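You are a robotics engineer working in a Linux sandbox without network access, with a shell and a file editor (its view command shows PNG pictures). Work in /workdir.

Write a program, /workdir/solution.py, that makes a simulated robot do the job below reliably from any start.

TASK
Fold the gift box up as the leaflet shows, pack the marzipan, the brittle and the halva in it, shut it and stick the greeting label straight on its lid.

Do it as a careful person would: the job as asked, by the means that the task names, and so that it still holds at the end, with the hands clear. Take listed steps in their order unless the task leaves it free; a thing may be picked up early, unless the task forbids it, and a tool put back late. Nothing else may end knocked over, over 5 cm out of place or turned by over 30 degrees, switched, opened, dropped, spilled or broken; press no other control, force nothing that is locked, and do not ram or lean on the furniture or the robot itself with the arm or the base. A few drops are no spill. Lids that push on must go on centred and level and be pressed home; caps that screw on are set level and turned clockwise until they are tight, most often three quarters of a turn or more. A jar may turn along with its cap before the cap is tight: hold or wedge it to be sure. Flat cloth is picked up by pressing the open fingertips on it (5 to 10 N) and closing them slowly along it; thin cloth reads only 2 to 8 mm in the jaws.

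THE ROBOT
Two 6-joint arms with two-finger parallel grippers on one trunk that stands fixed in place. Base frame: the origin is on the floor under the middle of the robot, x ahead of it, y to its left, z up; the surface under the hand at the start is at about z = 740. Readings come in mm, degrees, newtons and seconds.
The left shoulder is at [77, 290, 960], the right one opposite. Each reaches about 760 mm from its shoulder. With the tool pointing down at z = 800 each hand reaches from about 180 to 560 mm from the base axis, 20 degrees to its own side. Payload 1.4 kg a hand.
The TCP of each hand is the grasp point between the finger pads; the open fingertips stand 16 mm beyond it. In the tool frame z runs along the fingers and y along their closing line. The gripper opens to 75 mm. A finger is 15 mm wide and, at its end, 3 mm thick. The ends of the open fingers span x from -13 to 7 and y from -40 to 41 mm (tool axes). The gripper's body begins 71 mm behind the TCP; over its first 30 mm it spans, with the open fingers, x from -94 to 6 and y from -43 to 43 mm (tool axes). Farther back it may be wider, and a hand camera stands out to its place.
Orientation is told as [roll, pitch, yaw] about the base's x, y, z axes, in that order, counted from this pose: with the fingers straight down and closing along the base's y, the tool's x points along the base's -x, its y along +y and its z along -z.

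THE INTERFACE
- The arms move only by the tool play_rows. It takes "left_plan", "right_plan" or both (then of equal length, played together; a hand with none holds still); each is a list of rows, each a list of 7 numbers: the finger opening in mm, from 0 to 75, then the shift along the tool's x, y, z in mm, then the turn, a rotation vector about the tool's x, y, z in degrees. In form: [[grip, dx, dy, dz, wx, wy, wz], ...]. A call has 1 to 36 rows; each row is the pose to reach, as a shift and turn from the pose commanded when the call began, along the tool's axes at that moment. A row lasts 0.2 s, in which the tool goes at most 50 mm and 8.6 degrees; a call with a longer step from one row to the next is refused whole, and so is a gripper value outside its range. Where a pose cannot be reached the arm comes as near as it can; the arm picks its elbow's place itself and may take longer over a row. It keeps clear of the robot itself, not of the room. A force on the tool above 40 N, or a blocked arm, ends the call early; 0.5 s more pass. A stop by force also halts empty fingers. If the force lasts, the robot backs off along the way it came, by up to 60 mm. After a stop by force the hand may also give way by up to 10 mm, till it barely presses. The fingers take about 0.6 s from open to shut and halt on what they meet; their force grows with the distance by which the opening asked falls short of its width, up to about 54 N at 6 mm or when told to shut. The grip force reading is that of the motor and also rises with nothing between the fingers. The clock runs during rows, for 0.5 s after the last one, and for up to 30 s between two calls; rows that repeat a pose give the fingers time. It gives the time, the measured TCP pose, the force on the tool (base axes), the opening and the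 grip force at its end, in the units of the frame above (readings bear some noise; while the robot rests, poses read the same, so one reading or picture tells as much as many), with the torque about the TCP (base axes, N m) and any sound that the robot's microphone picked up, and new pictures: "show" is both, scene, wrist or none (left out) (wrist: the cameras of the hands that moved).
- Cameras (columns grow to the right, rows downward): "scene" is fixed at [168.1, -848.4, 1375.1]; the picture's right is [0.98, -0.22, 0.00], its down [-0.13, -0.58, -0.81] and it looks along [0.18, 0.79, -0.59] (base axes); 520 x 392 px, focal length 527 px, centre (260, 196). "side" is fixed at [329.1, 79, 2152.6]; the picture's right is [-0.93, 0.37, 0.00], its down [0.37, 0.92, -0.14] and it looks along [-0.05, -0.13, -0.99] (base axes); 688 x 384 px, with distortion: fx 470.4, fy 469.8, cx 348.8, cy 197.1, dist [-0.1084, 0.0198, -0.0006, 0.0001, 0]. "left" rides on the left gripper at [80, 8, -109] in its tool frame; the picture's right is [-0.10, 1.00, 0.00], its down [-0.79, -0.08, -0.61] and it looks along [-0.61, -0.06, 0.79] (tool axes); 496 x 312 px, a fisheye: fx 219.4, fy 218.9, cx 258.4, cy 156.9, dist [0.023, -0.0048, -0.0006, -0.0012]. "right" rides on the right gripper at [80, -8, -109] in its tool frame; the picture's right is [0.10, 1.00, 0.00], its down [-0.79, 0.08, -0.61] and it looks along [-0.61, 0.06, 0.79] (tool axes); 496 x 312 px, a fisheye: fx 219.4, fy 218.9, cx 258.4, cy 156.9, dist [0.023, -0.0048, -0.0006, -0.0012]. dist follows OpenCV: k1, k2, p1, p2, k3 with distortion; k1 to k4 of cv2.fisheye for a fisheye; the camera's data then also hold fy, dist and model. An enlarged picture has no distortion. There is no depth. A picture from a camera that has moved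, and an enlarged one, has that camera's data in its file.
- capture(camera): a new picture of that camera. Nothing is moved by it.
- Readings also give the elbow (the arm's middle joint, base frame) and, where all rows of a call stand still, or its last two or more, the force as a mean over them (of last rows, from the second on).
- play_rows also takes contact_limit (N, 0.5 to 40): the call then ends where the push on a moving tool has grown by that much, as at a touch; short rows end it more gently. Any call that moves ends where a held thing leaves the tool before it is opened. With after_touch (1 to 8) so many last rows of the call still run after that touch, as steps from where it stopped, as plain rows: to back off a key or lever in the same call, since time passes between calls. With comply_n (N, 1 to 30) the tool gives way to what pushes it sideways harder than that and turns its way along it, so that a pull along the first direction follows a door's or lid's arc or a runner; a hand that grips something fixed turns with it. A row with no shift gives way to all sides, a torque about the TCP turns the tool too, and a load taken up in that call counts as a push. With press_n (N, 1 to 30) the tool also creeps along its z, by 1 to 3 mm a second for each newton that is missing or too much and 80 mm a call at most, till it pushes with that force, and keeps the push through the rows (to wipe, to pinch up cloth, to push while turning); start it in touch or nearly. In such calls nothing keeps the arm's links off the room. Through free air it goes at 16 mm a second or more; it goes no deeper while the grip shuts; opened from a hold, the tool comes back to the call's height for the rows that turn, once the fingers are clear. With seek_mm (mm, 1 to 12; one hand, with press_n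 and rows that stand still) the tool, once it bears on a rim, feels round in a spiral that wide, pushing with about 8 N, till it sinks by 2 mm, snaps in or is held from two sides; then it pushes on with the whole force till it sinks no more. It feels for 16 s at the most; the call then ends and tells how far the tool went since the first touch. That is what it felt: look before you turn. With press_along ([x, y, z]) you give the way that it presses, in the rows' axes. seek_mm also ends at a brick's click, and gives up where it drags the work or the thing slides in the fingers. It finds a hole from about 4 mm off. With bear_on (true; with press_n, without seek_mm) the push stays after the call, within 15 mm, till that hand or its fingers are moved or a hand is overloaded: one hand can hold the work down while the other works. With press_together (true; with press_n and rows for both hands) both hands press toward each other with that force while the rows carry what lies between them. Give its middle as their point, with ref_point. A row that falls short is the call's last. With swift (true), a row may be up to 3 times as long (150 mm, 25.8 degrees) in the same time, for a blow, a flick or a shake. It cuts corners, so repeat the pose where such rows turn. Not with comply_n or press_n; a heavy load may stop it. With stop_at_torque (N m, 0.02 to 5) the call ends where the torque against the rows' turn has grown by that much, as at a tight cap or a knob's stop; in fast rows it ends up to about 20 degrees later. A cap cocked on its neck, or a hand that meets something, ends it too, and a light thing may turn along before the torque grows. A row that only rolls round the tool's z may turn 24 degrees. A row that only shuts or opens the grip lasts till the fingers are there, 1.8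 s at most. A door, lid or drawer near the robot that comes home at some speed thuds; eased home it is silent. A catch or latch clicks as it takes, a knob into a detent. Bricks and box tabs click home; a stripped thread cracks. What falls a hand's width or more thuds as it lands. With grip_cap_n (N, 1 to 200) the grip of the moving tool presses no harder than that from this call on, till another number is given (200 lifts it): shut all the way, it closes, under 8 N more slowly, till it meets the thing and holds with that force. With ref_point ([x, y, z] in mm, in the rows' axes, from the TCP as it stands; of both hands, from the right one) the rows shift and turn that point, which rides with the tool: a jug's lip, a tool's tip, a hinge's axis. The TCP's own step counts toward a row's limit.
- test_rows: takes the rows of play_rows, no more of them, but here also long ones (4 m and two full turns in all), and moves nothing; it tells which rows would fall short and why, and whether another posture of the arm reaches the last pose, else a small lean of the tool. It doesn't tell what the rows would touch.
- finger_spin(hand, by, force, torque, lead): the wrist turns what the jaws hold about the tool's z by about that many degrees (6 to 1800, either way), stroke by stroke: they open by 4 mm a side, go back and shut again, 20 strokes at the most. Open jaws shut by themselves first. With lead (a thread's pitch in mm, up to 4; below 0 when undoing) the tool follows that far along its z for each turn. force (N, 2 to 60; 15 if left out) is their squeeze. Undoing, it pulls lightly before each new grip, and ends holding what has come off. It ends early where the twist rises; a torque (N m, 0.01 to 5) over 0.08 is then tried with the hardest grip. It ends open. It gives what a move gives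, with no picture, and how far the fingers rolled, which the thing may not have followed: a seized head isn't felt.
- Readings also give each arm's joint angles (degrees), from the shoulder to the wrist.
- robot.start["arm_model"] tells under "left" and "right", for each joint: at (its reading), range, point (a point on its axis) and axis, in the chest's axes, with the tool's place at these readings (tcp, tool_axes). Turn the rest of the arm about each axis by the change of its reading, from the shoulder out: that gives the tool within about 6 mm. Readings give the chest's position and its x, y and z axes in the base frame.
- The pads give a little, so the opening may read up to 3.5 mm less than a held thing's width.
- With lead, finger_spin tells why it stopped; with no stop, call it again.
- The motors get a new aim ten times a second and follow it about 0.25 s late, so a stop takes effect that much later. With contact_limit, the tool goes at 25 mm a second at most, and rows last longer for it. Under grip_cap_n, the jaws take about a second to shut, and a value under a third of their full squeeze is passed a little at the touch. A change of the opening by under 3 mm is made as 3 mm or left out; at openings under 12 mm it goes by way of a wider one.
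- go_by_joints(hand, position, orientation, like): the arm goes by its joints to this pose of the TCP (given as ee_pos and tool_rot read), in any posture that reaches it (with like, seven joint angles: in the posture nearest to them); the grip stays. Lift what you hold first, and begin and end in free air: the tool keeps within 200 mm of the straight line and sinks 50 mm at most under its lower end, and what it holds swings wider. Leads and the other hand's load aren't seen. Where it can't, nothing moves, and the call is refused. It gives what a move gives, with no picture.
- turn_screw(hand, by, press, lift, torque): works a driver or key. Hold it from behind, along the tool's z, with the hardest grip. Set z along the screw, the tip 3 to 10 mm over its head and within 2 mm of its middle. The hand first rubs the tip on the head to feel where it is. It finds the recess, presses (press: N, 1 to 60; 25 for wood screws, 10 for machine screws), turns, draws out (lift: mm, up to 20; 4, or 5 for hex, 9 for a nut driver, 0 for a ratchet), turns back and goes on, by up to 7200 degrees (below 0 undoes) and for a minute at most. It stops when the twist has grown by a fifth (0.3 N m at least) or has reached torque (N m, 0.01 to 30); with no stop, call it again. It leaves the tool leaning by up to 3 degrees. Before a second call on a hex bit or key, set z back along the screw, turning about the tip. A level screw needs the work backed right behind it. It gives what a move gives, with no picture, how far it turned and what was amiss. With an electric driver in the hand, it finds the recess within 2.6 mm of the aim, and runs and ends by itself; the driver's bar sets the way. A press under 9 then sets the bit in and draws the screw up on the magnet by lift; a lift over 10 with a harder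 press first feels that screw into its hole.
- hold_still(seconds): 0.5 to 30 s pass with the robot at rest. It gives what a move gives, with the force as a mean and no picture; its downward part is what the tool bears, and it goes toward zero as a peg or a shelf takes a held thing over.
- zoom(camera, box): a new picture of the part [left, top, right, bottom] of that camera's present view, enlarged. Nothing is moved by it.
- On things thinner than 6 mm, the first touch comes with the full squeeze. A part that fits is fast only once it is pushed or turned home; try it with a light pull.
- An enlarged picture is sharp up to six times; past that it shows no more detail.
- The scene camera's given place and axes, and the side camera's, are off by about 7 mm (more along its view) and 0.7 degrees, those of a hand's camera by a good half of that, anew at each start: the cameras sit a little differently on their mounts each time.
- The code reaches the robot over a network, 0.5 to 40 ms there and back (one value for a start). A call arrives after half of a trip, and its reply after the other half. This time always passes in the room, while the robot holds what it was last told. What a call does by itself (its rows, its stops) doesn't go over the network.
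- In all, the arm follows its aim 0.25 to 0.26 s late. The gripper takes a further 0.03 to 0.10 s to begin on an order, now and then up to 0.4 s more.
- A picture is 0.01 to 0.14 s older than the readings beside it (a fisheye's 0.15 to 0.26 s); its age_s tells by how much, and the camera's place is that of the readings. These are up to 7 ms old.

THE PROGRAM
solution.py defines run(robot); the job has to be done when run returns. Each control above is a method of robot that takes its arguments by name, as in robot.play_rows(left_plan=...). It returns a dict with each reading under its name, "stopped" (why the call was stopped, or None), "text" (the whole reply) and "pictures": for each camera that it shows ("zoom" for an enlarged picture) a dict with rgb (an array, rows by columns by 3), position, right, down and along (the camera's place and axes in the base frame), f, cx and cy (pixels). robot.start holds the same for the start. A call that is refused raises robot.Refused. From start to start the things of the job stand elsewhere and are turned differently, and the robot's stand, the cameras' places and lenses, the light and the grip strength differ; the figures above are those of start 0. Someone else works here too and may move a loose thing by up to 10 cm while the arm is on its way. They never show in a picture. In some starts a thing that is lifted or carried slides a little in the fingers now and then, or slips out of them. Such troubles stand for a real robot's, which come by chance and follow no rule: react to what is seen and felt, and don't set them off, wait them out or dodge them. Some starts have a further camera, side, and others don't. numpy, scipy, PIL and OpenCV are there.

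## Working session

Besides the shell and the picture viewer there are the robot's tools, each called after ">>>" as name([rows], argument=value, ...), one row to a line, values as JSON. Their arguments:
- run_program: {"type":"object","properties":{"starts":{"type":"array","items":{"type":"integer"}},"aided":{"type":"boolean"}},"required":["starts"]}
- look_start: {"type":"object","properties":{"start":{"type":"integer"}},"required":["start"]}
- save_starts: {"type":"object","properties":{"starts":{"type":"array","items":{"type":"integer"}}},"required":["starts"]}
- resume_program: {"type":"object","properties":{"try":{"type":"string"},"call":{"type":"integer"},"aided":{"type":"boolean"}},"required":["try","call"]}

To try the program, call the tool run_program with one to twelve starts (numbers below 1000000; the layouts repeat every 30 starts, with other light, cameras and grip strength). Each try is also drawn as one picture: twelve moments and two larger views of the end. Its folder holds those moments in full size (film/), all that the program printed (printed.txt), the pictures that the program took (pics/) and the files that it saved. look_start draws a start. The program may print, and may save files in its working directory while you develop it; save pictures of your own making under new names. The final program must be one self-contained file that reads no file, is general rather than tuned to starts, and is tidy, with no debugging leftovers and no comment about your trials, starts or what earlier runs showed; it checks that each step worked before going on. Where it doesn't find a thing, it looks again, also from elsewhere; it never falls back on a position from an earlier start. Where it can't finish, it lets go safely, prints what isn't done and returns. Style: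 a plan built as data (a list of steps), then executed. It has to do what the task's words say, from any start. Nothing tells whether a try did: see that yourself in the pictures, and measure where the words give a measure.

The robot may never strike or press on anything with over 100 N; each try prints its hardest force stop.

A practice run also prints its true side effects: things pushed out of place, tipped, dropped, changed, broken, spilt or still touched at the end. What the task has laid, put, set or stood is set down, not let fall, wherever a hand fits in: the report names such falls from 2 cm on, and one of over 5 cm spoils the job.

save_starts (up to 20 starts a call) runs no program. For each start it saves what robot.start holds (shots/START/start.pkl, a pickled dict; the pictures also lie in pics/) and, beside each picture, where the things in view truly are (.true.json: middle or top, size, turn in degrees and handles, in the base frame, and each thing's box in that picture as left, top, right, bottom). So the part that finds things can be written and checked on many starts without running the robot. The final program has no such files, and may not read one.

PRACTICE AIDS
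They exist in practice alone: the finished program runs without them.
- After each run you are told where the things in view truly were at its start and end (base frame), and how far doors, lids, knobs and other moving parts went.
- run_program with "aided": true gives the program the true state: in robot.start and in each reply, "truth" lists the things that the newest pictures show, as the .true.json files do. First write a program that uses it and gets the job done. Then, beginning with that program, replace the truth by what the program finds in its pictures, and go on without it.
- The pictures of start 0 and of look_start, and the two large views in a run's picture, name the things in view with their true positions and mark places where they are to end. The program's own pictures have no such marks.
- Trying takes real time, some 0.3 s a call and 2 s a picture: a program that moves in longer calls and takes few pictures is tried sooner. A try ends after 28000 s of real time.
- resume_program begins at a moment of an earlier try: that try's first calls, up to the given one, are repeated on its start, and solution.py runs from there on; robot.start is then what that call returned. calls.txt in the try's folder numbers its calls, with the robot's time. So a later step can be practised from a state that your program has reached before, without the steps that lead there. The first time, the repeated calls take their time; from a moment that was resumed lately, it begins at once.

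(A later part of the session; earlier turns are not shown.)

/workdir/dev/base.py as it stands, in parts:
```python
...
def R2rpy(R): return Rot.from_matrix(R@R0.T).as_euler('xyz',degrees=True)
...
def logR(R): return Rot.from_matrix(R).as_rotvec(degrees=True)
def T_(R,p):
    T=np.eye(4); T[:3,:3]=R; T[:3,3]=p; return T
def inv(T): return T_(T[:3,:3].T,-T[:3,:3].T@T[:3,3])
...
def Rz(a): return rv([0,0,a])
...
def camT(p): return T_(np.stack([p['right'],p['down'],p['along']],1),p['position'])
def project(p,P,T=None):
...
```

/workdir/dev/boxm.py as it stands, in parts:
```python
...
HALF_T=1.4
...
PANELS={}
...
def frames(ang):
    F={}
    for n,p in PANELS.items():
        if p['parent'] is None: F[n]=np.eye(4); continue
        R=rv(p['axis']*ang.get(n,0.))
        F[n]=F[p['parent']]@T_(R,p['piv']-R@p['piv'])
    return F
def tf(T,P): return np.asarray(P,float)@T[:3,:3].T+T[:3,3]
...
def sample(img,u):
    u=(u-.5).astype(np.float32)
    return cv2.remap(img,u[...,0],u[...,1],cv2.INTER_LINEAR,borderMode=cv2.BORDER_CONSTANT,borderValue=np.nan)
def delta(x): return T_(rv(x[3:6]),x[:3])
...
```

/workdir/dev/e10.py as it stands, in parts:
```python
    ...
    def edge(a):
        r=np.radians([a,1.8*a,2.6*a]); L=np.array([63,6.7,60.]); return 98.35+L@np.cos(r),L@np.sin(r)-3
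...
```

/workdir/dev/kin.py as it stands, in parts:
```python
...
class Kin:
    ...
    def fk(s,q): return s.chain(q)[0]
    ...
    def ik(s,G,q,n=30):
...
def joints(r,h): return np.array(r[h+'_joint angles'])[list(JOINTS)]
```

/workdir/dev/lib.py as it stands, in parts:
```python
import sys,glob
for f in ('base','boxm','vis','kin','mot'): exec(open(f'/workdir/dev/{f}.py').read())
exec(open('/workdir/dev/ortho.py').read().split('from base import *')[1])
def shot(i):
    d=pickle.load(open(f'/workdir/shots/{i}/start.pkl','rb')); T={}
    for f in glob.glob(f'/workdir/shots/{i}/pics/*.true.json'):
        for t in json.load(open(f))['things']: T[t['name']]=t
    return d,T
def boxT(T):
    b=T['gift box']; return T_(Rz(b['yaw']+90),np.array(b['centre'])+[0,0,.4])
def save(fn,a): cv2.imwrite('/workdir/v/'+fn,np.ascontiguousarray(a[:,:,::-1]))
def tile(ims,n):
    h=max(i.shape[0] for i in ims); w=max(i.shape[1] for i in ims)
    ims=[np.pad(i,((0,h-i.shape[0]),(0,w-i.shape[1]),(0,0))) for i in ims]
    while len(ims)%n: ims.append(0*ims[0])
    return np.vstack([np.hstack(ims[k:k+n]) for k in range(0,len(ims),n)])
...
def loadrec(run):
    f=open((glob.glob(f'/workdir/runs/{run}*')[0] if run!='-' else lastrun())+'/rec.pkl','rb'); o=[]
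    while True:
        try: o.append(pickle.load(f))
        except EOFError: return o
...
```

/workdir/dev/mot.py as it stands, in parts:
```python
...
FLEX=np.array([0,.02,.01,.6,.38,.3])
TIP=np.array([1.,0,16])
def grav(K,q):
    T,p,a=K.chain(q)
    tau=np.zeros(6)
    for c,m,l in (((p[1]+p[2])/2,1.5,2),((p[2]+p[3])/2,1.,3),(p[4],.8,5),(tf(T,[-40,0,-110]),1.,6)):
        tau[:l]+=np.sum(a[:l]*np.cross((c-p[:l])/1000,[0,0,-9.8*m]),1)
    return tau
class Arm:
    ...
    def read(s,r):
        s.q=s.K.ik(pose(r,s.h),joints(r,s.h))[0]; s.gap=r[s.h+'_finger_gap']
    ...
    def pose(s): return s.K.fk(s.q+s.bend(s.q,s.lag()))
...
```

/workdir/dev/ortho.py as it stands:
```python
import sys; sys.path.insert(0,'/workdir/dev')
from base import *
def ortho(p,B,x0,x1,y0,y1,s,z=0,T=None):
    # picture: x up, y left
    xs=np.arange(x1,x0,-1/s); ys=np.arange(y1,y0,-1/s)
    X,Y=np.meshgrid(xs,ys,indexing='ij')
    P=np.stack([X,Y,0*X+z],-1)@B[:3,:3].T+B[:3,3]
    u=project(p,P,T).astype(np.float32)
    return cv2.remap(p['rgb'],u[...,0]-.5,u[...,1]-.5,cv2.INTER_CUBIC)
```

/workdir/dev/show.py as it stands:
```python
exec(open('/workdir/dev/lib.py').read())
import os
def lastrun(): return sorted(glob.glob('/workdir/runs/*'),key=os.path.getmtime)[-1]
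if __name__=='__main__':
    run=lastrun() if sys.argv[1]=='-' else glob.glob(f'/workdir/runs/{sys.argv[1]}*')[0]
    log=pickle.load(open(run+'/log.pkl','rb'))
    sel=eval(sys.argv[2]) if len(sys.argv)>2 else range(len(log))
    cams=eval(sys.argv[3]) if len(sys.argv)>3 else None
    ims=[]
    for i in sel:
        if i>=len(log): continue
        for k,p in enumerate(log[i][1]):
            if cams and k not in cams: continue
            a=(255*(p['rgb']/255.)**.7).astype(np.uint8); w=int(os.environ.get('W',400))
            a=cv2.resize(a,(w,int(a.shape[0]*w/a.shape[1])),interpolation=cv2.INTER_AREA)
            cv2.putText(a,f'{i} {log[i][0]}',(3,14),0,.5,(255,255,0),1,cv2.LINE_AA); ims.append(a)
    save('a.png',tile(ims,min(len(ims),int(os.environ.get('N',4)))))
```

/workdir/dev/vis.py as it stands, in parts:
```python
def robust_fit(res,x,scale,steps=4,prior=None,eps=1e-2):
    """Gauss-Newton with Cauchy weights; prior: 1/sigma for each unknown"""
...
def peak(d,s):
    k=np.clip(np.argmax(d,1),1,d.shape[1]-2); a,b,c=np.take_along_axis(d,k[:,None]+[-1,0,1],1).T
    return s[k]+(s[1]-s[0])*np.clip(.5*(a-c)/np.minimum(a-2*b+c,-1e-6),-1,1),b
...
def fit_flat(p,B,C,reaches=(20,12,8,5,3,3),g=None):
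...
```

View /workdir/v/a.png

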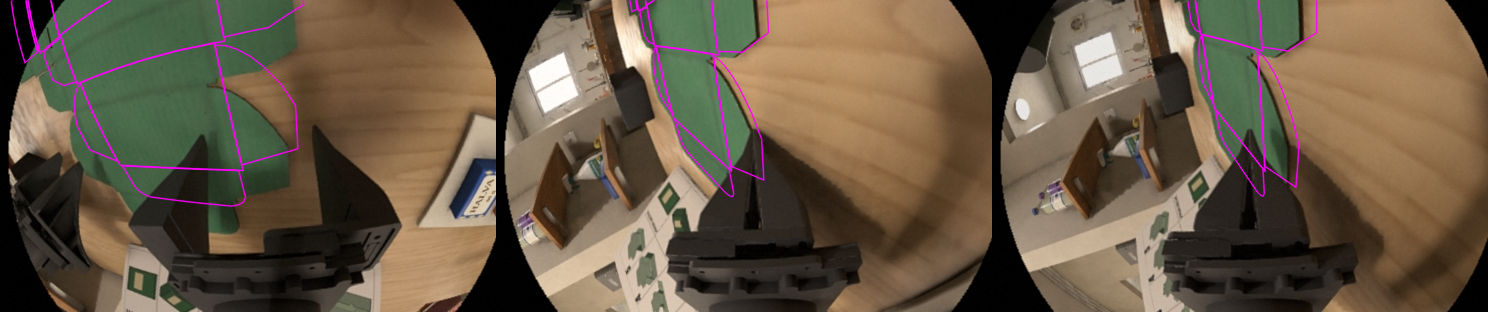

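```bash
cd /workdir; cat > /tmp/c2.py <<'E'
exec(open('/workdir/dev/show.py').read().split("if __name__")[0])
np.set_printoptions(precision=1,suppress=True,linewidth=200)
A=pickle.load(open('/workdir/runs/016_start7/arms.pkl','rb'))
for h in H: print(h,'off',A[h]['off'],'mount',A[h]['mount'],'dead',A[h]['dead'])
for run,h in (('034','left'),('033','left'),('035','right')):
    K=Kin.__new__(Kin); K.__dict__.update(A[h]['K']); B=None; last=None
    for n,k,r in loadrec(run):
        for t in r.get('truth',[]):
            if t['name']=='gift box': B=T_(Rz(t['yaw']+90),np.r_[t['centre'][:2],741.5])
        if h+'_ee_pos' in r: last=r
        if n=='capture' and k['camera']==h:
            p=r['pictures'][h]; jq=joints(last,h); q=K.ik(pose(last,h),jq)[0]
            X=inv(K.fk(q))@camT(p)@delta(A[h]['mount']); Tp=K.fk(q+A[h]['off']+FLEX*grav(K,q))
            C,cnt,e,_,_=fit_flat(p,B,Tp@X,(20,16,12,8,5,3,2,2)); Tt=C@inv(X); Tr=pose(last,h); Tj=K.fk(jq+A[h]['off']+FLEX*grav(K,jq))
            print(run,cnt,round(e,2),'cal',tf(Tt,TIP)-tf(Tp,TIP),'raw',tf(Tt,TIP)-tf(Tr,TIP),logR(Tt[:3,:3]@Tr[:3,:3].T),'fk(j)-read',K.fk(jq)[:3,3]-Tr[:3,3],jq.round())
E
python3 /tmp/c2.py
```

```text
left off [ 0.8 -2.1  2.  -3.4  0.9  0.5] mount [-0.5 -2.3 -4.5 -0.2  0.1  0.1] dead [0.4 1.2 1.  0.7 0.8 0.6]
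right off [ 0.7 -0.5  0.3 -1.2  0.9  2.7] mount [ 3.5  0.3  7.2 -0.1  0.2  0.1] dead [0.3 1.1 0.9 0.7 0.6 0.6]
034 397 0.1 cal [  3.2 -12.2  -3.1] raw [  4.8 -15.4  -1.6] [-1.6 -4.  -0.6] fk(j)-read [ 0.   0.2 -0.2] [ 40.   9. 122.  36.  74. -27.]
034 233 0.18 cal [-26.9   7.2 -16. ] raw [-18.6  -0.5 -12.1] [ 1.2 -0.2 -0.3] fk(j)-read [ 0.5  0.2 -0.1] [22. 77. 28. 76. 78. 16.]
034 207 0.15 cal [-2.6  6.8 -3.3] raw [ 0.9  2.  -0.6] [ 0.7 -3.2 -0.8] fk(j)-read [-0.2 -0.1 -0.3] [ 8. 70. 64. 44. 38.  8.]
034 179 0.18 cal [-4.8  5.2 -4.6] raw [-3.4 -0.  -1.7] [ 1.5 -3.3 -0.8] fk(j)-read [ 0.   0.2 -0.3] [ 8. 70. 67. 35. 24. 12.]
034 176 0.2 cal [-2.1  5.1 -5.2] raw [-2.4 -0.2 -1.2] [ 0.5 -3.2 -0.4] fk(j)-read [-0.1 -0.2 -0.2] [12. 66. 77. 20. 21. 23.]
034 211 0.18 cal [ 0.8  2.9 -2.8] raw [-0.3 -1.5  0.9] [ 0.2 -3.2 -0.3] fk(j)-read [0.3 0.3 0.2] [14. 54. 93. 15. 26. 23.]
034 223 0.16 cal [ 0.8  2.1 -1.8] raw [ 0.4 -1.3  1.6] [ 0.2 -3.1 -0.4] fk(j)-read [-0.2 -0.1 -0.4] [ 18.  43. 108.  14.  39.  24.]
034 261 0.16 cal [-0.9 -2.9 -4.7] raw [ 0.2 -6.6 -4. ] [ 0.9 -3.6 -0.7] fk(j)-read [ 0.5  0.2 -0.2] [ 2. 56. 81. 46. 29. -2.]
033 215 0.16 cal [-5.2  3.6  0.1] raw [ 3.6 -4.2  4.2] [-0.2 -4.1 -0.6] fk(j)-read [-0.2  0.1 -0.2] [21. 80. 24. 76. 78. 15.]
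033 218 0.16 cal [-3.2  9.7 -2.9] raw [0.1 5.1 0.1] [ 0.5 -3.1 -0.3] fk(j)-read [-0.2 -0.2 -0.2] [ 8. 66. 70. 39. 39. 11.]
033 191 0.17 cal [-2.5  6.9 -5.5] raw [-1.   1.8 -1.8] [ 1.3 -3.4 -0.4] fk(j)-read [ 0.2 -0.  -0.1] [ 8. 68. 72. 28. 27. 14.]
033 193 0.17 cal [-1.1  4.9 -4.7] raw [-1.3 -0.3 -0.1] [ 0.4 -3.5 -0.3] fk(j)-read [-0.1 -0.2  0.2] [13. 64. 81. 13. 24. 25.]
033 213 0.2 cal [ 1.1  4.3 -3.8] raw [0.2 0.  0.6] [ 0.1 -3.3 -0.2] fk(j)-read [-0.3 -0.3 -0.3] [15. 53. 98.  8. 29. 26.]
033 223 0.21 cal [ 1.6  3.1 -2.1] raw [ 1.4 -0.3  2. ] [-0.1 -3.2 -0.4] fk(j)-read [ 0.5  0.3 -0.1] [ 20.  43. 112.   8.  43.  26.]
033 256 0.13 cal [ 0.7 -3.4 -5.2] raw [ 1.8 -7.1 -3.7] [ 0.7 -3.9 -0.7] fk(j)-read [-0.  -0.2  0.2] [ 3. 53. 88. 37. 31.  3.]
035 275 0.13 cal [ -3.6  -3.1 -14.9] raw [ -2.3   1.7 -15.3] [-0.8 -0.4 -1.9] fk(j)-read [-0.3 -0.1 -0.1] [ 34.  35. 104.  41.  89.  38.]
035 270 0.12 cal [ -3.8  -9.7 -16.9] raw [ -3.2  -4.3 -17.4] [-1.9 -0.3 -2.5] fk(j)-read [-0.   0.4 -0.1] [41. 43. 90. 47. 89. 44.]
035 209 0.12 cal [ -3.6  -3.4 -13.7] raw [ -2.4   1.6 -14.1] [-0.9 -0.4 -2.1] fk(j)-read [ 0.3  0.1 -0.1] [ 35.  37. 101.  42.  89.  40.]
035 201 0.12 cal [ -1.   -7.3 -18.1] raw [ -1.4  -2.4 -18. ] [-1.8 -0.1 -2.9] fk(j)-read [-0.3 -0.4 -0.1] [40. 40. 95. 36. 81. 45.]
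035 293 0.13 cal [ -4.2  -1.9 -11.8] raw [ -3.4   2.3 -11.7] [-0.7 -0.1 -2.4] fk(j)-read [-0.2 -0.4 -0.5] [ 27.  30. 115.  28.  80.  33.]
035 191 0.11 cal [ -1.1  -2.6 -13.1] raw [ -2.1   1.2 -12.5] [-0.8  0.8 -2.6] fk(j)-read [-0.2 -0.   0.1] [ 27.  32. 123.   4.  60.  37.]
035 247 0.18 cal [ -6.4  -2.3 -14.7] raw [ -8.4   0.2 -14. ] [-1.2  0.6 -1.9] fk(j)-read [ 0.2  0.1 -0.1] [ 36.  27. 118.  21.  75. -48.]
035 209 0.16 cal [ -3.3  -8.  -15. ] raw [ -5.2  -3.7 -14.8] [-1.6 -1.  -3. ] fk(j)-read [-0.2  0.3 -0.2] [ 50.  48.  82.  51.  89. -37.]
035 275 0.14 cal [ -3.4  -3.9 -13.5] raw [ -3.    1.  -12.7] [ 0.1 -0.4 -2.3] fk(j)-read [-0.3 -0.  -0.4] [ 38.  29. 114.  26. 100.  42.]
035 274 0.14 cal [ -1.5  -6.5 -18.3] raw [ -0.6  -0.8 -20.4] [-2.2 -0.6 -1.8] fk(j)-read [-0.2  0.2 -0.1] [37. 59. 67. 67. 79. 39.]
```

```bash
cd /workdir; cat > dev/trk.py <<'E'
NAMES=list(PANELS)
HULL={n:cv2.convexHull(p['poly'].astype(np.float32),clockwise=False)[:,0].astype(float) for n,p in PANELS.items()}
def half_planes(poly):
    d=np.roll(poly,-1,0)-poly; n=np.c_[d[:,1],-d[:,0]]/np.linalg.norm(d,axis=1)[:,None]
    return n,(n*poly).sum(1)
SIDES={n:half_planes(p) for n,p in HULL.items()}
def outside(name,P):
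    n,c=SIDES[name]; return (P[...,:2]@n.T-c).max(-1)
def rims(step=3.):
    rows=[]
    for k,(name,p) in enumerate(PANELS.items()):
        for a,b in zip(p['poly'],np.roll(p['poly'],-1,0)):
            L=np.linalg.norm(b-a)
            if L<6: continue
            d=(b-a)/L; n=np.array([d[1],-d[0]])
            for t in np.linspace(2.5,L-2.5,max(1,int(L/step))):
                q=a+d*t
                if abs(q[1])>227 and 19<abs(q[0])<45: continue
                joint=[max(k,j) for j,o in enumerate(NAMES) if (PANELS[o]['parent']==name or p['parent']==o) and outside(o,q+n)<0]
                rows.append([*q,0,*n,0,k,joint[0] if joint else -1])
    rows=np.array(rows); return rows[:,:3],rows[:,3:6],rows[:,6].astype(int),rows[:,7].astype(int)
RIM,RIM_OUT,RIM_PANEL,RIM_HINGE=rims()
def stack(B,ang):
    F=frames(ang); return B@np.array([F[n] for n in NAMES])
def carry(F,P,k): return np.einsum('nij,nj->ni',F[k,:3,:3],P)+F[k,:3,3]
def first_hit(F,eye,P,own):
    """how far along each ray from the eye through P (1 at P) it first meets a panel other than its own"""
    best=np.full(len(P),np.inf)
    for k,name in enumerate(NAMES):
        o=(eye-F[k,:3,3])@F[k,:3,:3]; d=(P-eye)@F[k,:3,:3]
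        t=(np.sign(o[2])*HALF_T-o[2])/np.where(np.abs(d[:,2])<1e-9,1e-9,d[:,2])
        best=np.where((t>0)&(t<best)&(own!=k)&(outside(name,o+t[:,None]*d)<0),t,best)
    return best
def corners(a,b): return np.array(np.meshgrid(*zip(a,b))).reshape(3,-1).T.astype(float)
def hand_parts(gap):
    plate=np.array([(6,0,16),(-5,0,16),(6,3.5,16),(6,8,-12),(-35,0,-15),(6,24,-50),(-55,0,-30),(6,0,-66)])
    root=np.array([(6,0,-30),(-55,0,-30),(-94,0,-43),(-94,0,-66),(6,24,-66),(6,24,-50),(-94,8,-66)])
    fingers=[(part+[0,gap/2,0])*[1,s,1] for part in (plate,root) for s in (1,-1)]
    return fingers+[corners((-94,-43,-90),(6,43,-66)),corners((-76,-32,-260),(-12,32,-90)),corners((76,-20,-135),(104,20,-107))]
def hand_mask(p,C,hands):
    mask=np.zeros(p['rgb'].shape[:2],np.uint8)
    for T,gap,own in hands:
        for part in hand_parts(gap)[:5 if own else 7]:
            P=tf(T,np.vstack([part,(part[:,None]+part[None]).reshape(-1,3)/2])); d=P-C[:3,3]
            P=P[d@C[:3,2]>.1*np.linalg.norm(d,axis=1)]
            if len(P)>2:
                hull=cv2.convexHull(project(p,P,C).astype(np.int32)); cv2.fillConvexPoly(mask,hull,1); cv2.polylines(mask,[hull],True,1,7 if own else 17)
    return mask
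class View:
    """a picture, prepared for finding the card's edges in it"""
    def __init__(s,p,C,hands=()):
        s.p,s.C,s.eye=p,C,C[:3,3]
        a=cv2.GaussianBlur(p['rgb'].astype(np.float32),(0,0),.8)
        s.green=np.log((a[...,1]+6)/(a[...,0]+6)); s.diff=a[...,1]-a[...,0]; s.light=np.log(a[...,1]+10)
        rows,cols=np.indices(a.shape[:2])
        s.free=1.-hand_mask(p,C,hands).astype(np.float32)
        if p.get('model')=='fisheye': s.free[np.hypot(cols-p['cx'],rows-p['cy'])>236]=0
    def px(s,P): return project(s.p,P,s.C)
    def edges(s,B,ang,which=None):
        """the rim points that should show: place on the panel, panel, pixel, outward normal, and whether card lies beyond"""
        F=stack(B,ang); fold=np.array([ang.get(n,0.) for n in NAMES]+[0])[RIM_HINGE]
        use=(RIM_HINGE<0)|(fold>30)
        if which is not None: use&=np.isin(RIM_PANEL,which)
        k,N,fold,cut=RIM_PANEL[use],RIM_OUT[use],fold[use],RIM_HINGE[use]<0
        side=np.sign(np.einsum('nj,nj->n',s.eye-F[k,:3,3],F[k,:3,2]))
        L=RIM[use]+side[:,None]*[0,0,HALF_T]-N*(np.where(side>0,1.1,-.5)*HALF_T*np.tan(np.radians(np.minimum(fold,140))/2))[:,None]
        P=carry(F,L,k); u=s.px(P); far=np.linalg.norm(P-s.eye,axis=1)
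        t=s.px(carry(F,L+np.cross([0,0,1],N),k))-u; n=np.c_[t[:,1],-t[:,0]]/(np.linalg.norm(t,axis=1)[:,None]+1e-9)
        scale=((s.px(carry(F,L+N,k))-u)*n).sum(1); n*=np.sign(scale)[:,None]; scale=np.abs(scale)
        band=((s.px(carry(F,L-side[:,None]*[0,0,2*HALF_T],k))-u)*n).sum(1)
        ok=(scale>.12)&((P-s.eye)@s.C[:3,2]>.2*far)&(sample(s.free,u[:,None])[:,0]>.99)&((1-first_hit(F,s.eye,P,k))*far<2.5)
        beyond=first_hit(F,s.eye,carry(F,L+N*(3/np.maximum(scale,.3))[:,None],k),k)
        card=np.isfinite(beyond)&~(cut&(band>1.2))
        ok&=~(card&cut&((beyond-1)*far<6))
        return L[ok],k[ok],u[ok],n[ok],card[ok]
    def response(s,u,n,card,reach):
        """how much each place along the normals looks like the card's edge"""
        t=np.arange(-reach-2,reach+2.1,.5); pts=u[:,None]+t[None,:,None]*n[:,None]
        g,l,free,d=(sample(m,pts) for m in (s.green,s.light,s.free,s.diff))
        level=np.maximum(d[:,:-8],3)
        colour=np.clip((g[:,:-8]-.08)/.1,0,1)*np.clip((g[:,:-8]-g[:,6:-2].clip(None,g[:,8:])-.06)/.12,0,1)*np.clip((d[:,2:-6]-d[:,6:-2])/level,0,None)
        shade=np.clip((np.minimum(g[:,:-8],g[:,8:])-.08)/.1,0,1)*np.abs(l[:,2:-6]-l[:,6:-2])*2.5
        r=np.nan_to_num(np.where(card[:,None],np.maximum(colour,shade),colour)*free[:,:-8]*free[:,8:])
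        return t[4:-4],r
    def score(s,B,ang,which=None,reach=2):
        L,k,u,n,card=s.edges(B,ang,which)
        if len(u)==0: return 0.,0
        t,r=s.response(u,n,card,reach)
        hit=(np.minimum(r/.4,1)*np.exp(-.5*(t/reach)**2)).max(1)
        return float((hit-np.where(card,.2,.4)).sum()),len(u)
def family(name): return [k for k,n in enumerate(NAMES) if n==name or (PANELS[n]['parent'] and NAMES.index(PANELS[n]['parent']) in family.__dict__.setdefault(name,_kin(name)))]
def _kin(name):
    ks=[]
    for k,n in enumerate(NAMES):
        if n==name or (PANELS[n]['parent'] and NAMES.index(PANELS[n]['parent']) in ks): ks.append(k)
    return ks
family=_kin
POSE_SPREAD=np.array([15,15,8,2,2,4.])
def fit_box(v,B,ang,spread,reaches=(16,10,6,4,2.5,2.5),pose_spread=POSE_SPREAD):
    """moves the model's pose and hinges onto the edges in view; spread: how far off each hinge may be"""
    free=list(spread); x=np.zeros(6+len(free)); prior=1/np.r_[pose_spread,[spread[n] for n in free]]
    def state(x): return B@delta(x),{**ang,**{n:ang.get(n,0.)+d for n,d in zip(free,x[6:])}}
    for reach in reaches:
        L,k,u,n,card=v.edges(*state(x))
        if len(u)<20: return B,ang,0,0.,{}
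        t,r=v.response(u,n,card,reach); off,top=peak(r*np.exp(-.5*(t/reach)**2),t)
        ok=top>.12; goal=(u+off[:,None]*n)[ok]; w=np.where(card,.6,1)[ok]
        x,res,A=robust_fit(lambda x:((v.px(carry(stack(*state(x)),L[ok],k[ok]))-goal)*n[ok]).sum(1)*w,x,max(.6,reach/4),2,prior*2)
    good=np.zeros(len(u),bool); good[ok]=np.abs(res)<1.2
    return *state(x),int(good.sum()),float(good[~card].mean()),dict(zip(free,2*np.sqrt(np.diag(np.linalg.inv(A)))[6:]))
def draw_edges(v,B,ang):
    img=cv2.resize((255*(v.p['rgb']/255.)**.7).astype(np.uint8),None,fx=1.5,fy=1.5); L,k,u,n,card=v.edges(B,ang)
    for q,c in zip(u*1.5-.5,card): cv2.circle(img,(int(q[0]*4),int(q[1]*4)),3,(255,255,0) if c else (255,0,255),-1,cv2.LINE_AA,2)
    return img
E
sed -i '/^def family(name): return \[k for/d; s/^def _kin(name)/def family(name)/; /^family=_kin/d' dev/trk.py
sed -i "s/('base','boxm','vis','kin','mot')/('base','boxm','vis','kin','mot','trk')/" dev/lib.py
sed -i '/^HULL=/d' dev/geo.py
cat > /tmp/t1.py <<'E'
exec(open('/workdir/dev/show.py').read().split("if __name__")[0])
log=pickle.load(open('/workdir/runs/032_start7/log.pkl','rb'))
A=pickle.load(open('/workdir/runs/016_start7/arms.pkl','rb'))['left']; ims=[]; rs=np.random.RandomState(0)
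for i in (0,1,3,5,6,7):
    n,pics,ang,B,arms=log[i]; p=pics[1]; Tp,gap,q=arms['left']; K=Kin.__new__(Kin); K.__dict__.update(A['K'])
    C=Tp@inv(K.fk(q))@camT(p)@delta(A['mount']); t0=time.time()
    v=View(p,C,[(Tp,gap,True),(arms['right'][0],arms['right'][1],False)])
    sp=dict(back=10,earBL=10,earBR=10,lid=4,wingL=3,wingR=3)
    B1,a1,cnt,fr,sg=fit_box(v,B,ang,sp); D=inv(B)@B1
    print(n,cnt,round(fr,2),D[:3,3],logR(D[:3,:3]),' '.join(f'{k}={a1[k]:.0f}({ang.get(k,0):.0f})±{sg[k]:.1f}' for k in sp),round(time.time()-t0,2))
    ims.append(draw_edges(v,B1,a1))
save('a.png',tile([ims[k] for k in (1,3,4,5)],2))
E
python3 /tmp/t1.py
```

```text
rel 268 0.96 [1.6 0.7 2. ] [-0.2  0.4  0.2] back=2(0)±1.4 earBL=15(16)±0.9 earBR=14(16)±2.5 lid=-2(0)±0.8 wingL=-2(0)±1.0 wingR=-1(0)±1.0 0.08
s2 258 0.95 [ 1.5 -1.8  5.4] [-0.   0.6  0.5] back=2(-0)±1.1 earBL=64(64)±0.7 earBR=61(63)±4.1 lid=-2(0)±1.0 wingL=0(0)±1.7 wingR=0(0)±1.3 0.08
48 361 0.97 [-0.1  2.6  0.1] [-0.7  0.4 -0.4] back=47(46)±1.5 earBL=80(80)±10.0 earBR=89(81)±3.6 lid=-1(0)±1.5 wingL=0(0)±3.0 wingR=1(0)±0.9 0.08
regrip 266 0.82 [0.6 0.9 4.5] [-0.5 -0.6 -0.5] back=42(44)±1.4 earBL=87(79)±2.0 earBR=75(80)±3.2 lid=4(0)±1.2 wingL=0(0)±3.0 wingR=0(0)±3.0 0.08
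90 241 0.95 [0.1 0.3 0.3] [-0.3  0.8  0.4] back=88(88)±1.5 earBL=78(78)±10.0 earBR=78(82)±3.2 lid=1(0)±1.6 wingL=0(0)±3.0 wingR=-0(0)±2.9 0.08
free 222 0.41 [ 2.9  6.6 12.3] [-1.  -1.1  0.3] back=83(88)±1.6 earBL=47(43)±2.4 earBR=31(45)±2.6 lid=0(0)±4.0 wingL=0(0)±3.0 wingR=0(0)±3.0 0.08
```

View /workdir/v/a.png

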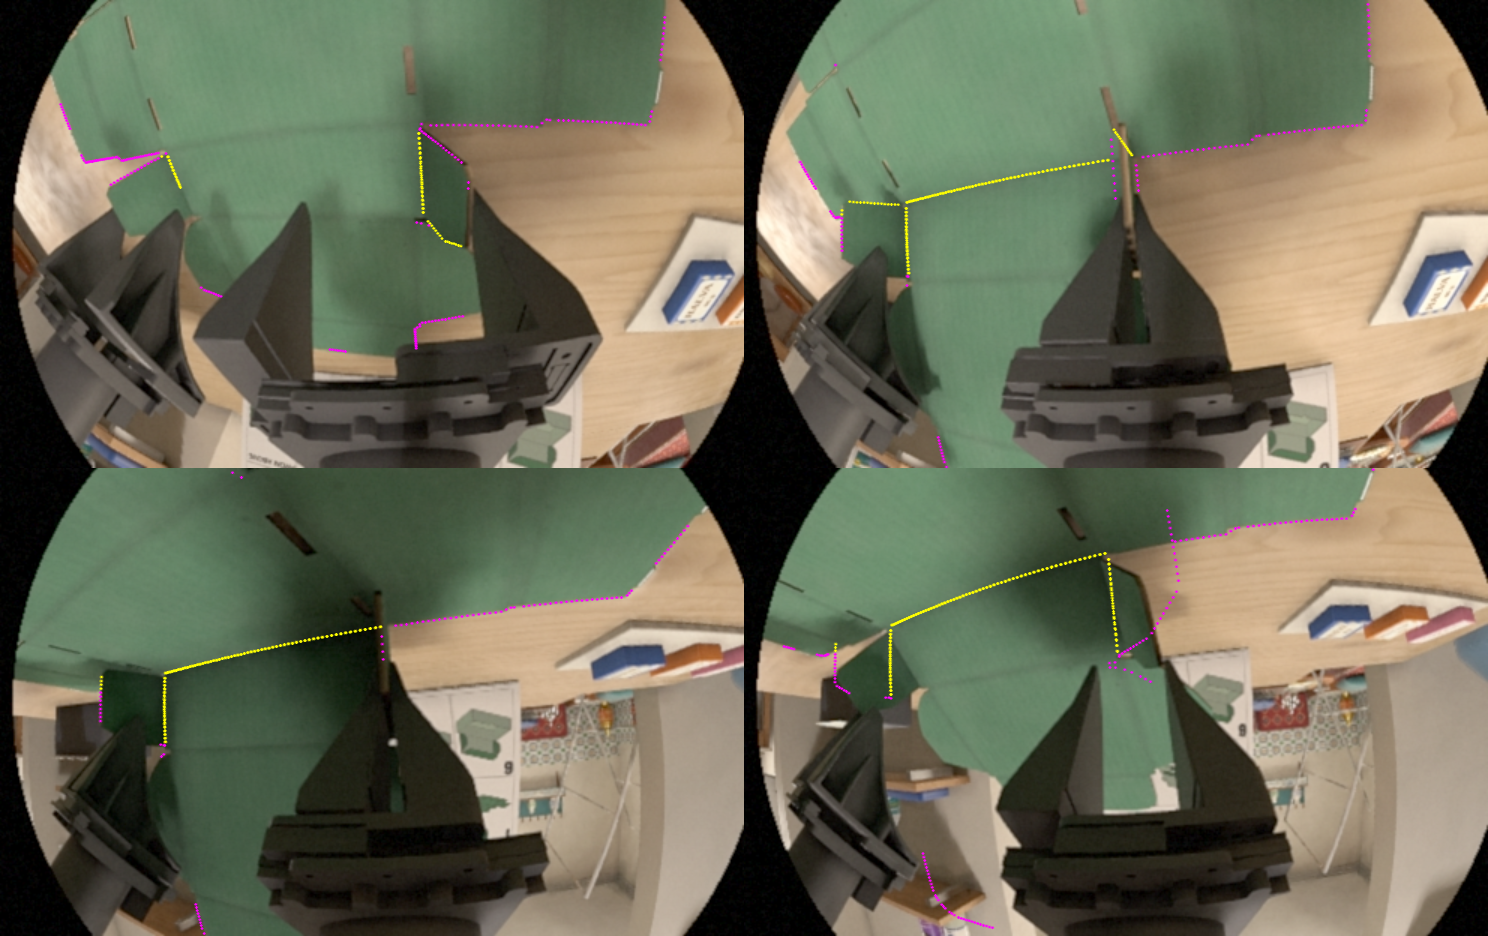

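```bash
cd /workdir; cat dev/plan.py dev/ortho.py; python3 dev/plan.py 2>&1 | tail -3
```

```text
exec(open('/workdir/dev/lib.py').read())
ims=[]
for i in range(30):
    d,T=shot(i); B=boxT(T); s=.27
    cam=d['pictures'].get('side') or d['pictures']['scene']
    a=ortho(cam,T_(np.eye(3),[0,0,740]),50,850,-580,560,s)
    a=(255*(a/255.)**.7).astype(np.uint8)
    def uv(P): P=np.atleast_2d(P); return np.c_[(560-P[:,1])*s,(850-P[:,0])*s]
    for n,q in PANELS.items(): cv2.polylines(a,[uv(tf(B,np.c_[q['poly'],0*q['poly'][:,0]])).astype(np.int32)],True,(255,0,255))
    def rect(c,yaw,l,w,col): cv2.polylines(a,[uv(np.array(c[:2])+np.array([[l,w],[l,-w],[-l,-w],[-l,w]])/2@Rz(yaw)[:2,:2].T).astype(np.int32)],True,col)
    for n in ('marzipan','brittle','halva'):
        if n in T: rect(T[n]['centre'],T[n]['yaw'],*T[n]['size'][:2],(255,255,0))
    if 'greeting label' in T:
        t=T['greeting label']; y=t['yaw']+90; rect(t['centre'],y,85,60,(255,255,255)); rect(np.array(t['centre'])+Rz(y)@[40,0,0],y,120,118,(255,0,0))
    cv2.circle(a,tuple(int(v) for v in uv([400,0,0])[0]),2,(0,255,255),-1)
    cv2.putText(a,str(i),(3,14),0,.5,(255,255,0),1); ims.append(a)
save('a.png',tile(ims,6))
import sys; sys.path.insert(0,'/workdir/dev')
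from base import *
def ortho(p,B,x0,x1,y0,y1,s,z=0,T=None):
    # picture: x up, y left
    xs=np.arange(x1,x0,-1/s); ys=np.arange(y1,y0,-1/s)
    X,Y=np.meshgrid(xs,ys,indexing='ij')
    P=np.stack([X,Y,0*X+z],-1)@B[:3,:3].T+B[:3,3]
    u=project(p,P,T).astype(np.float32)
    return cv2.remap(p['rgb'],u[...,0]-.5,u[...,1]-.5,cv2.INTER_CUBIC)
```

View /workdir/v/a.png

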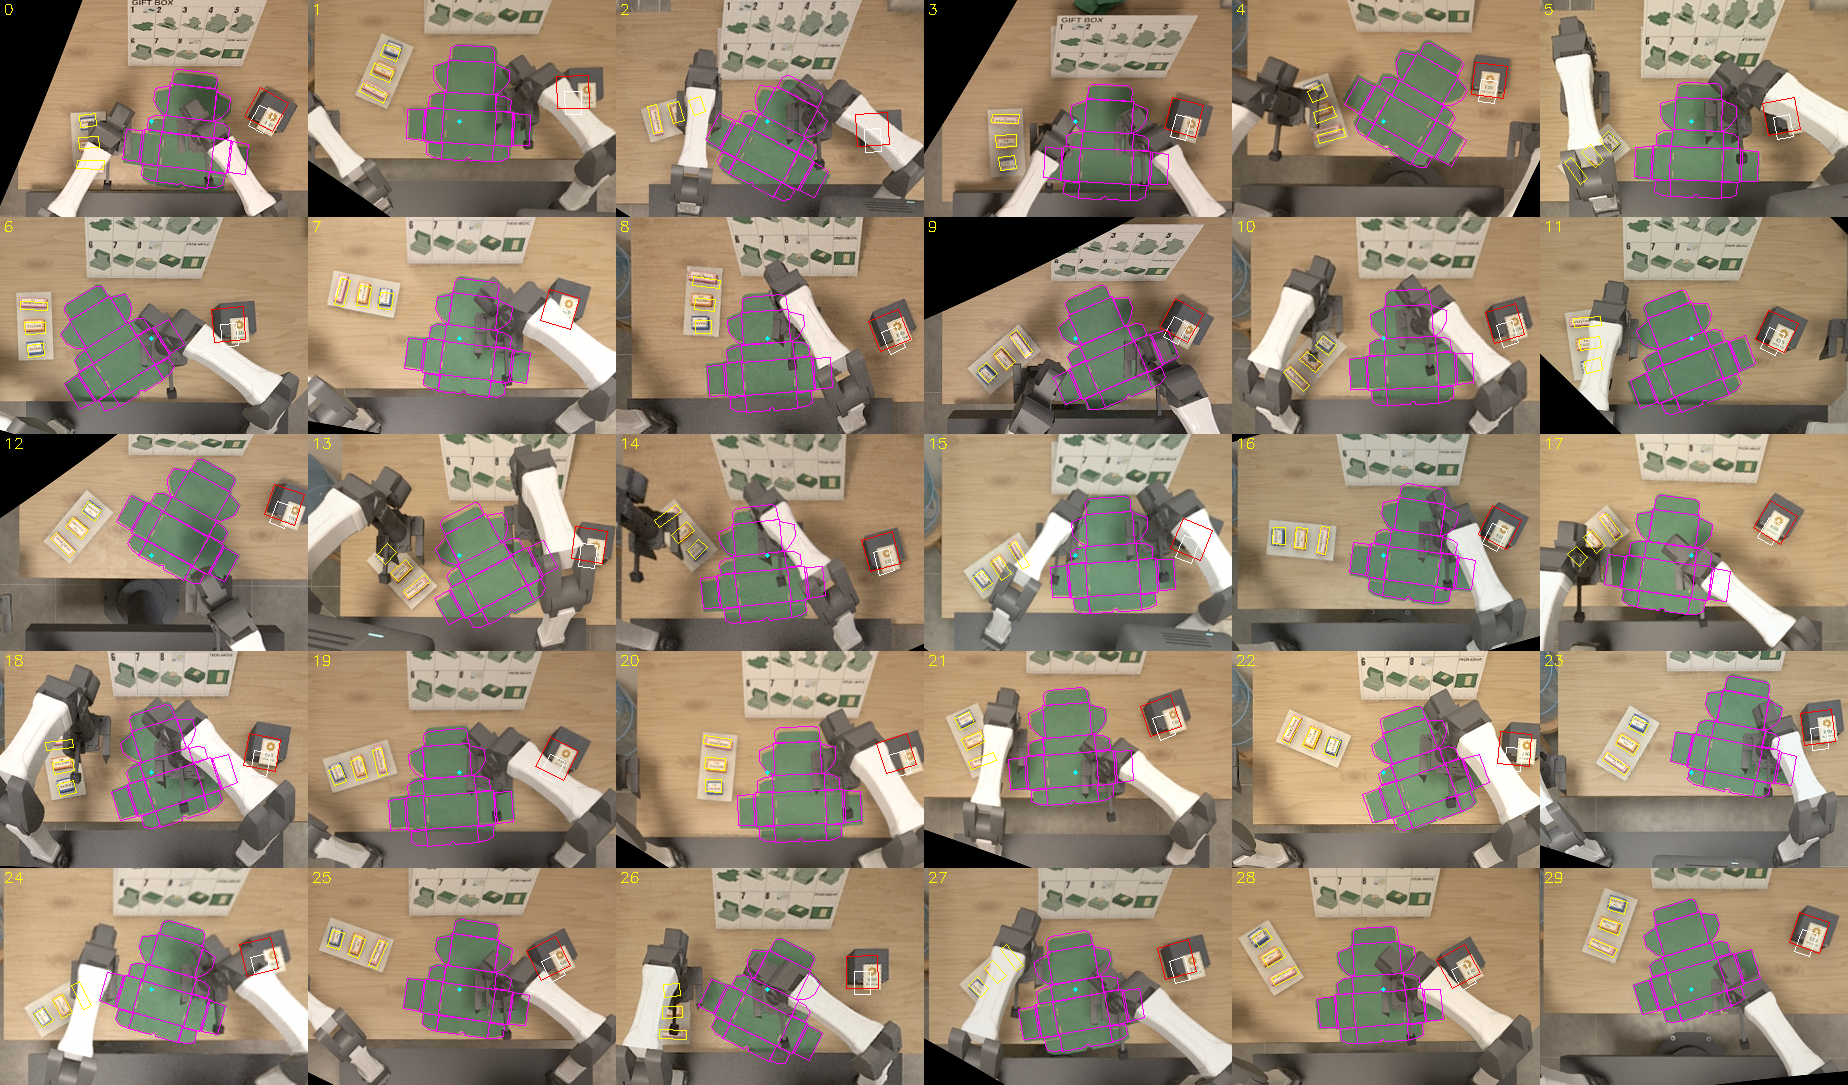

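```bash
cd /workdir; python3 - <<'E'
s=open('dev/trk.py').read()
s=s[:s.index('class View:')]
s+='''class View:
    """A picture, prepared for finding the card in it. error: spread of the camera's place about pivot (mm, degrees)."""
    def __init__(s,p,C,hands=(),pivot=None,error=(4,1.2)):
        s.p,s.C,s.eye=p,C,C[:3,3]
        s.pivot=T_(np.eye(3),s.eye if pivot is None else pivot); s.error=np.repeat(error,3).astype(float)
        a=cv2.GaussianBlur(p['rgb'].astype(np.float32),(0,0),.8)
        s.green=np.log((a[...,1]+6)/(a[...,0]+6)); s.diff=a[...,1]-a[...,0]; s.light=np.log(a[...,1]+10)
        rows,cols=np.indices(a.shape[:2])
        s.free=1.-hand_mask(p,C,hands).astype(np.float32)
        if p.get('model')=='fisheye': s.free[np.hypot(cols-p['cx'],rows-p['cy'])>236]=0
    def px(s,P): return project(s.p,P,s.C)
    def shift(s,x): return s.pivot@delta(x)@inv(s.pivot)
    def edges(s,F,ang,which=None):
        """The rim points that should show: place on the panel, panel, pixel, outward normal, and whether card lies beyond."""
        fold=np.array([ang.get(n,0.) for n in NAMES]+[0])[RIM_HINGE]
        use=(RIM_HINGE<0)|(fold>30)
        if which is not None: use&=np.isin(RIM_PANEL,which)
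        k,N,fold,cut=RIM_PANEL[use],RIM_OUT[use],fold[use],RIM_HINGE[use]<0
        side=np.sign(np.einsum('nj,nj->n',s.eye-F[k,:3,3],F[k,:3,2]))
        L=RIM[use]+side[:,None]*[0,0,HALF_T]-N*(np.where(side>0,1.1,-.5)*HALF_T*np.tan(np.radians(np.minimum(fold,140))/2))[:,None]
        P=carry(F,L,k); u=s.px(P); far=np.linalg.norm(P-s.eye,axis=1)
        t=s.px(carry(F,L+np.cross([0,0,1],N),k))-u; n=np.c_[t[:,1],-t[:,0]]/(np.linalg.norm(t,axis=1)[:,None]+1e-9)
        scale=((s.px(carry(F,L+N,k))-u)*n).sum(1); n*=np.sign(scale)[:,None]; scale=np.abs(scale)
        band=((s.px(carry(F,L-side[:,None]*[0,0,2*HALF_T],k))-u)*n).sum(1)
        ok=(scale>.12)&((P-s.eye)@s.C[:3,2]>.2*far)&(sample(s.free,u[:,None])[:,0]>.99)&((1-first_hit(F,s.eye,P,k))*far<2.5)
        beyond=first_hit(F,s.eye,carry(F,L+N*(3/np.maximum(scale,.3))[:,None],k),k)
        card=np.isfinite(beyond)&~(cut&(band>1.2))
        ok&=~(card&cut&((beyond-1)*far<6))
        return L[ok],k[ok],u[ok],n[ok],card[ok]
    def response(s,u,n,card,reach):
        """How much each place along the normals looks like the card's edge."""
        t=np.arange(-reach-2,reach+2.1,.5); pts=u[:,None]+t[None,:,None]*n[:,None]
        g,l,free,d=(sample(m,pts) for m in (s.green,s.light,s.free,s.diff))
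        colour=np.clip((g[:,:-8]-.08)/.1,0,1)*np.clip((g[:,:-8]-np.minimum(g[:,6:-2],g[:,8:])-.06)/.12,0,1)
        colour*=np.clip((d[:,2:-6]-d[:,6:-2])/np.maximum(d[:,:-8],3),0,None)
        shade=np.clip((np.minimum(g[:,:-8],g[:,8:])-.08)/.1,0,1)*np.abs(l[:,2:-6]-l[:,6:-2])*2.5
        return t[4:-4],np.nan_to_num(np.where(card[:,None],np.maximum(colour,shade),colour)*free[:,:-8]*free[:,8:])
    def score(s,F,ang,which=None,reach=2):
        """Rim points that lie on an edge count for the model, the others against it."""
        L,k,u,n,card=s.edges(F,ang,which)
        if len(u)==0: return 0.
        t,r=s.response(u,n,card,reach)
        return float(((np.minimum(r/.4,1)*np.exp(-.5*(t/reach)**2)).max(1)-np.where(card,.2,.4)).sum())
def family(name):
    ks=[]
    for k,n in enumerate(NAMES):
        if n==name or (PANELS[n]['parent'] and NAMES.index(PANELS[n]['parent']) in ks): ks.append(k)
    return ks
def planar(x,y,yaw,z=0.): return T_(Rz(yaw),[x,y,z])
class Fit:
    """The box's pose and hinge angles, and for each view the shift by which that camera sees it displaced."""
    def __init__(s,views,B,ang):
        s.views,s.B,s.ang=views,B,dict(ang); s.shifts=[np.eye(4)]*len(views); s.errors=np.zeros((len(views),6))
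        s.count=0; s.share=0.; s.sigma={}; s.seen={}
    def score(s,ang=None,which=None,reach=2):
        ang=ang or s.ang; F=stack(s.B,ang)
        return sum(v.score(E@F,ang,which,reach) for v,E in zip(s.views,s.shifts))
    def scan(s,name,low,high):
        """Tries a hinge over its range and keeps the angle that the pictures bear out best."""
        tries=np.arange(low,high+1,3.)
        scores=[s.score({**s.ang,name:a},family(name),3)-.02*abs(a-s.ang.get(name,0)) for a in tries]
        s.ang[name]=tries[np.argmax(scores)]
    def refine(s,spread,moved=(10,10,3),reaches=(14,8,5,3,2.5)):
        """Moves the model onto the edges in view. spread: how far off each hinge may be; moved: likewise the box."""
        free=list(spread); m=3+6*len(s.views); B,ang=s.B,s.ang
        x=np.r_[np.zeros(3),s.errors.ravel(),np.zeros(len(free))]
        prior=1/np.concatenate([moved,*[v.error for v in s.views],[spread[n] for n in free]])
        def state(x): return B@planar(*x[:3]),{**ang,**{n:ang.get(n,0.)+d for n,d in zip(free,x[m:])}},[v.shift(e) for v,e in zip(s.views,x[3:m].reshape(-1,6))]
        for reach in reaches:
            s.B,s.ang,s.shifts=state(x); F=stack(s.B,s.ang); found=[]; tally=[]
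            for v,E in zip(s.views,s.shifts):
                L,k,u,n,card=v.edges(E@F,s.ang); off=top=np.zeros(0)
                if len(u):
                    t,r=v.response(u,n,card,reach); off,top=peak(r*np.exp(-.5*(t/reach)**2),t)
                ok=top>.12; found.append((L[ok],k[ok],(u+off[:,None]*n)[ok],n[ok],np.where(card,.6,1)[ok]))
                tally.append(np.c_[k,card,ok&(np.abs(off)<1.3)])
            if sum(len(f[0]) for f in found)<20: return s
            def misses(x):
                B,ang,shifts=state(x); F=stack(B,ang)
                return np.concatenate([((v.px(carry(E@F,L,k))-goal)*n).sum(1)*w for v,E,(L,k,goal,n,w) in zip(s.views,shifts,found)])
            x,_,A=robust_fit(misses,x,max(.6,reach/4),2,prior*2)
        s.B,s.ang,s.shifts=state(x); s.errors=x[3:m].reshape(-1,6); k,card,good=np.vstack(tally).T
        s.count=int(good.sum()); s.share=good[card==0].sum()/max(1,(card==0).sum())
        s.sigma=dict(zip(free,2*np.sqrt(np.diag(np.linalg.inv(A)))[m:])); s.seen={n:int(good[k==j].sum()) for j,n in enumerate(NAMES)}
        return s
    def sound(s): return s.count>60 and s.share>.62
def inner_points(step=22.):
    P,k=[],[]
    for j,name in enumerate(NAMES):
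        low,high=HULL[name].min(0)+7,HULL[name].max(0)-7
        grid=np.array([(x,y,0) for x in np.linspace(low[0],high[0],int((high[0]-low[0])/step)+2) for y in np.linspace(low[1],high[1],int(max(0,high[1]-low[1])/step)+2)])
        grid=grid[outside(name,grid)<-5]; P.append(grid); k+=[j]*len(grid)
    return np.vstack(P),np.array(k)
INNER,INNER_PANEL=inner_points()
def search(views,B,ang,shift,turn,keep=4):
    """The poses within shift (mm) and turn (degrees) of B at which the model covers the most green, best first."""
    F=stack(np.eye(4),ang); cut=np.flatnonzero(RIM_HINGE<0)[::5]
    inner=carry(F,INNER,INNER_PANEL); ring=carry(F,RIM[cut]+16*RIM_OUT[cut],RIM_PANEL[cut])
    steps=np.arange(-shift,shift+1,12.); grid=np.array([(x,y,0) for x in steps for y in steps]); turns=np.arange(-turn,turn+1,5.)
    total=np.zeros((len(turns),len(grid)))
    for v in views:
        clear=ring[np.isinf(first_hit(F,tf(inv(B),v.eye),ring,-1))]; P=np.vstack([inner,clear])
        weight=np.r_[np.ones(len(inner)),-.7*np.ones(len(clear))]; evidence=cv2.blur(np.clip(v.green/.2,-1,1)*v.free,(5,5))
        for j,a in enumerate(turns):
            W=tf(B@planar(0,0,a),P)+grid[:,None]; ahead=(W-v.eye)@v.C[:3,2]>10
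            total[j]+=(np.nan_to_num(sample(evidence,v.px(W)))*ahead)@weight
    out=[]
    for _ in range(keep):
        j,i=np.unravel_index(np.argmax(total),total.shape); out.append(planar(*grid[i,:2],0)@B@planar(0,0,turns[j]))
        total[np.ix_(np.abs(turns-turns[j])<8,np.linalg.norm(grid-grid[i],axis=1)<20)]=-np.inf
    return out
'''
open('dev/trk.py','w').write(s)
open('dev/lib.py','a').write('''
def draw_edges(v,B,ang,z=1.):
    img=cv2.resize((255*(v.p['rgb']/255.)**.7).astype(np.uint8),None,fx=z,fy=z); L,k,u,n,card=v.edges(stack(B,ang),ang)
    for q,c in zip(u*z-.5,card): cv2.circle(img,(int(q[0]*4),int(q[1]*4)),2,(255,255,0) if c else (255,0,255),-1,cv2.LINE_AA,2)
    return img
''')
E
cat > /tmp/t2.py <<'E'
exec(open('/workdir/dev/lib.py').read())
for i in range(30):
    d,T=shot(i); B=boxT(T); t0=time.time(); hands={h:(pose(d,h),d[h+'_finger_gap']) for h in H}
    vs=[View(p,camT(p),[(*hands[h],h==c) for h in H],*((tf(hands[c][0],TIP),(8,3.5)) if c in H else (None,(8,.8)))) for c,p in d['pictures'].items()]
    c=search(vs,planar(350,-30,0,741.5),{},220,45,2)
    f=max((Fit(vs,b,{}).refine({},(15,15,5),(24,16,10,6,4,2.5,2.5)) for b in c),key=Fit.score); D=inv(B)@f.B
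    print(i,len(vs),f.count,round(f.share,2),D[:2,3],round(logR(D[:3,:3])[2],1),round(time.time()-t0,1),*[f'{np.round(hands[h][0][:3,3]).astype(int)}{np.round(R2rpy(hands[h][0][:3,:3])).astype(int)}' for h in H] if i%3==0 else '')
E
python3 /tmp/t2.py
```

```text
0 4 1510 0.94 [-0.7 -1.6] 0.4 4.8 [303 137 987][-1  0  0] [ 310 -118  988][1 0 1]
1 4 1619 0.97 [-1.1  1.8] 0.0 5.0
2 4 1469 0.87 [ 4.7 -4.3] 0.5 4.9
3 4 1143 0.82 [2.  0.7] -0.2 4.9 [311 116 956][-1  0  0] [ 302 -137  955][1 0 0]
4 4 1563 0.92 [ 0.3 -2. ] -0.7 5.2
5 4 1401 0.89 [ 6.3 -5.1] 0.6 5.3
6 4 1472 0.87 [3.9 4.4] -0.0 5.2 [ 168  533 1010][0 0 0] [269  19 957][1 0 1]
7 4 1574 0.95 [-0.2 -7.6] -0.5 5.4
8 4 1380 0.86 [4.1 0.5] -0.3 5.2
9 4 1494 0.95 [ 2.9 -0.9] -0.0 5.2 [306 132 983][-1  0  0] [ 357 -166  956][1 0 0]
10 4 1348 0.91 [ 5.9 -1.9] 0.3 5.0
11 4 1589 0.91 [6.5 1.5] -0.6 5.1
12 4 1566 0.96 [0.6 0.7] -0.6 5.5 [ 261  464 1010][1 0 0] [ 310 -120 1000][1 0 1]
13 4 1422 0.85 [0.3 2. ] -0.1 5.5
14 4 1424 0.89 [ 2.1 -7.7] 0.1 5.9
15 4 1457 0.98 [ 4.5 -2.5] -0.4 5.5 [311 114 956][-1  0 -1] [ 301 -141 1012][1 0 0]
16 4 1553 0.94 [-3.8  6.9] 0.2 5.2
17 4 1482 0.93 [-3.2  0.9] -0.1 5.3
18 4 1403 0.92 [ 1.3 11.1] 0.1 5.2 [356 170 956][ 0  0 -1] [266 -72 994][ 0 -1  0]
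19 4 1371 0.88 [3.5 5. ] -0.3 5.7
20 4 1391 0.9 [ 0.6 -0.3] -0.2 6.3
21 4 1523 0.96 [1.  1.7] -0.0 6.1 [ 335  253 1016][0 0 0] [271 -33 956][0 0 1]
22 4 1626 0.95 [ 5.5 -5.3] 0.1 5.5
23 4 1489 0.94 [-10.6  13.1] -0.2 6.2
24 4 1248 0.9 [2.  2.4] 0.5 5.5 [327 223 976][0 0 0] [322 -80 956][1 0 1]
25 4 1520 0.96 [ 2.5 -0.3] 0.2 5.3
26 4 1352 0.88 [-1.4 -0.8] -0.1 6.5
27 4 1487 0.95 [2.5 6.7] -0.3 6.1 [378 191 956][1 0 0] [268 -59 955][ 0 -1  1]
28 4 1633 0.97 [-1.7  2.2] -0.0 5.4
29 4 1655 0.97 [2.2 4.1] -0.1 5.4
```

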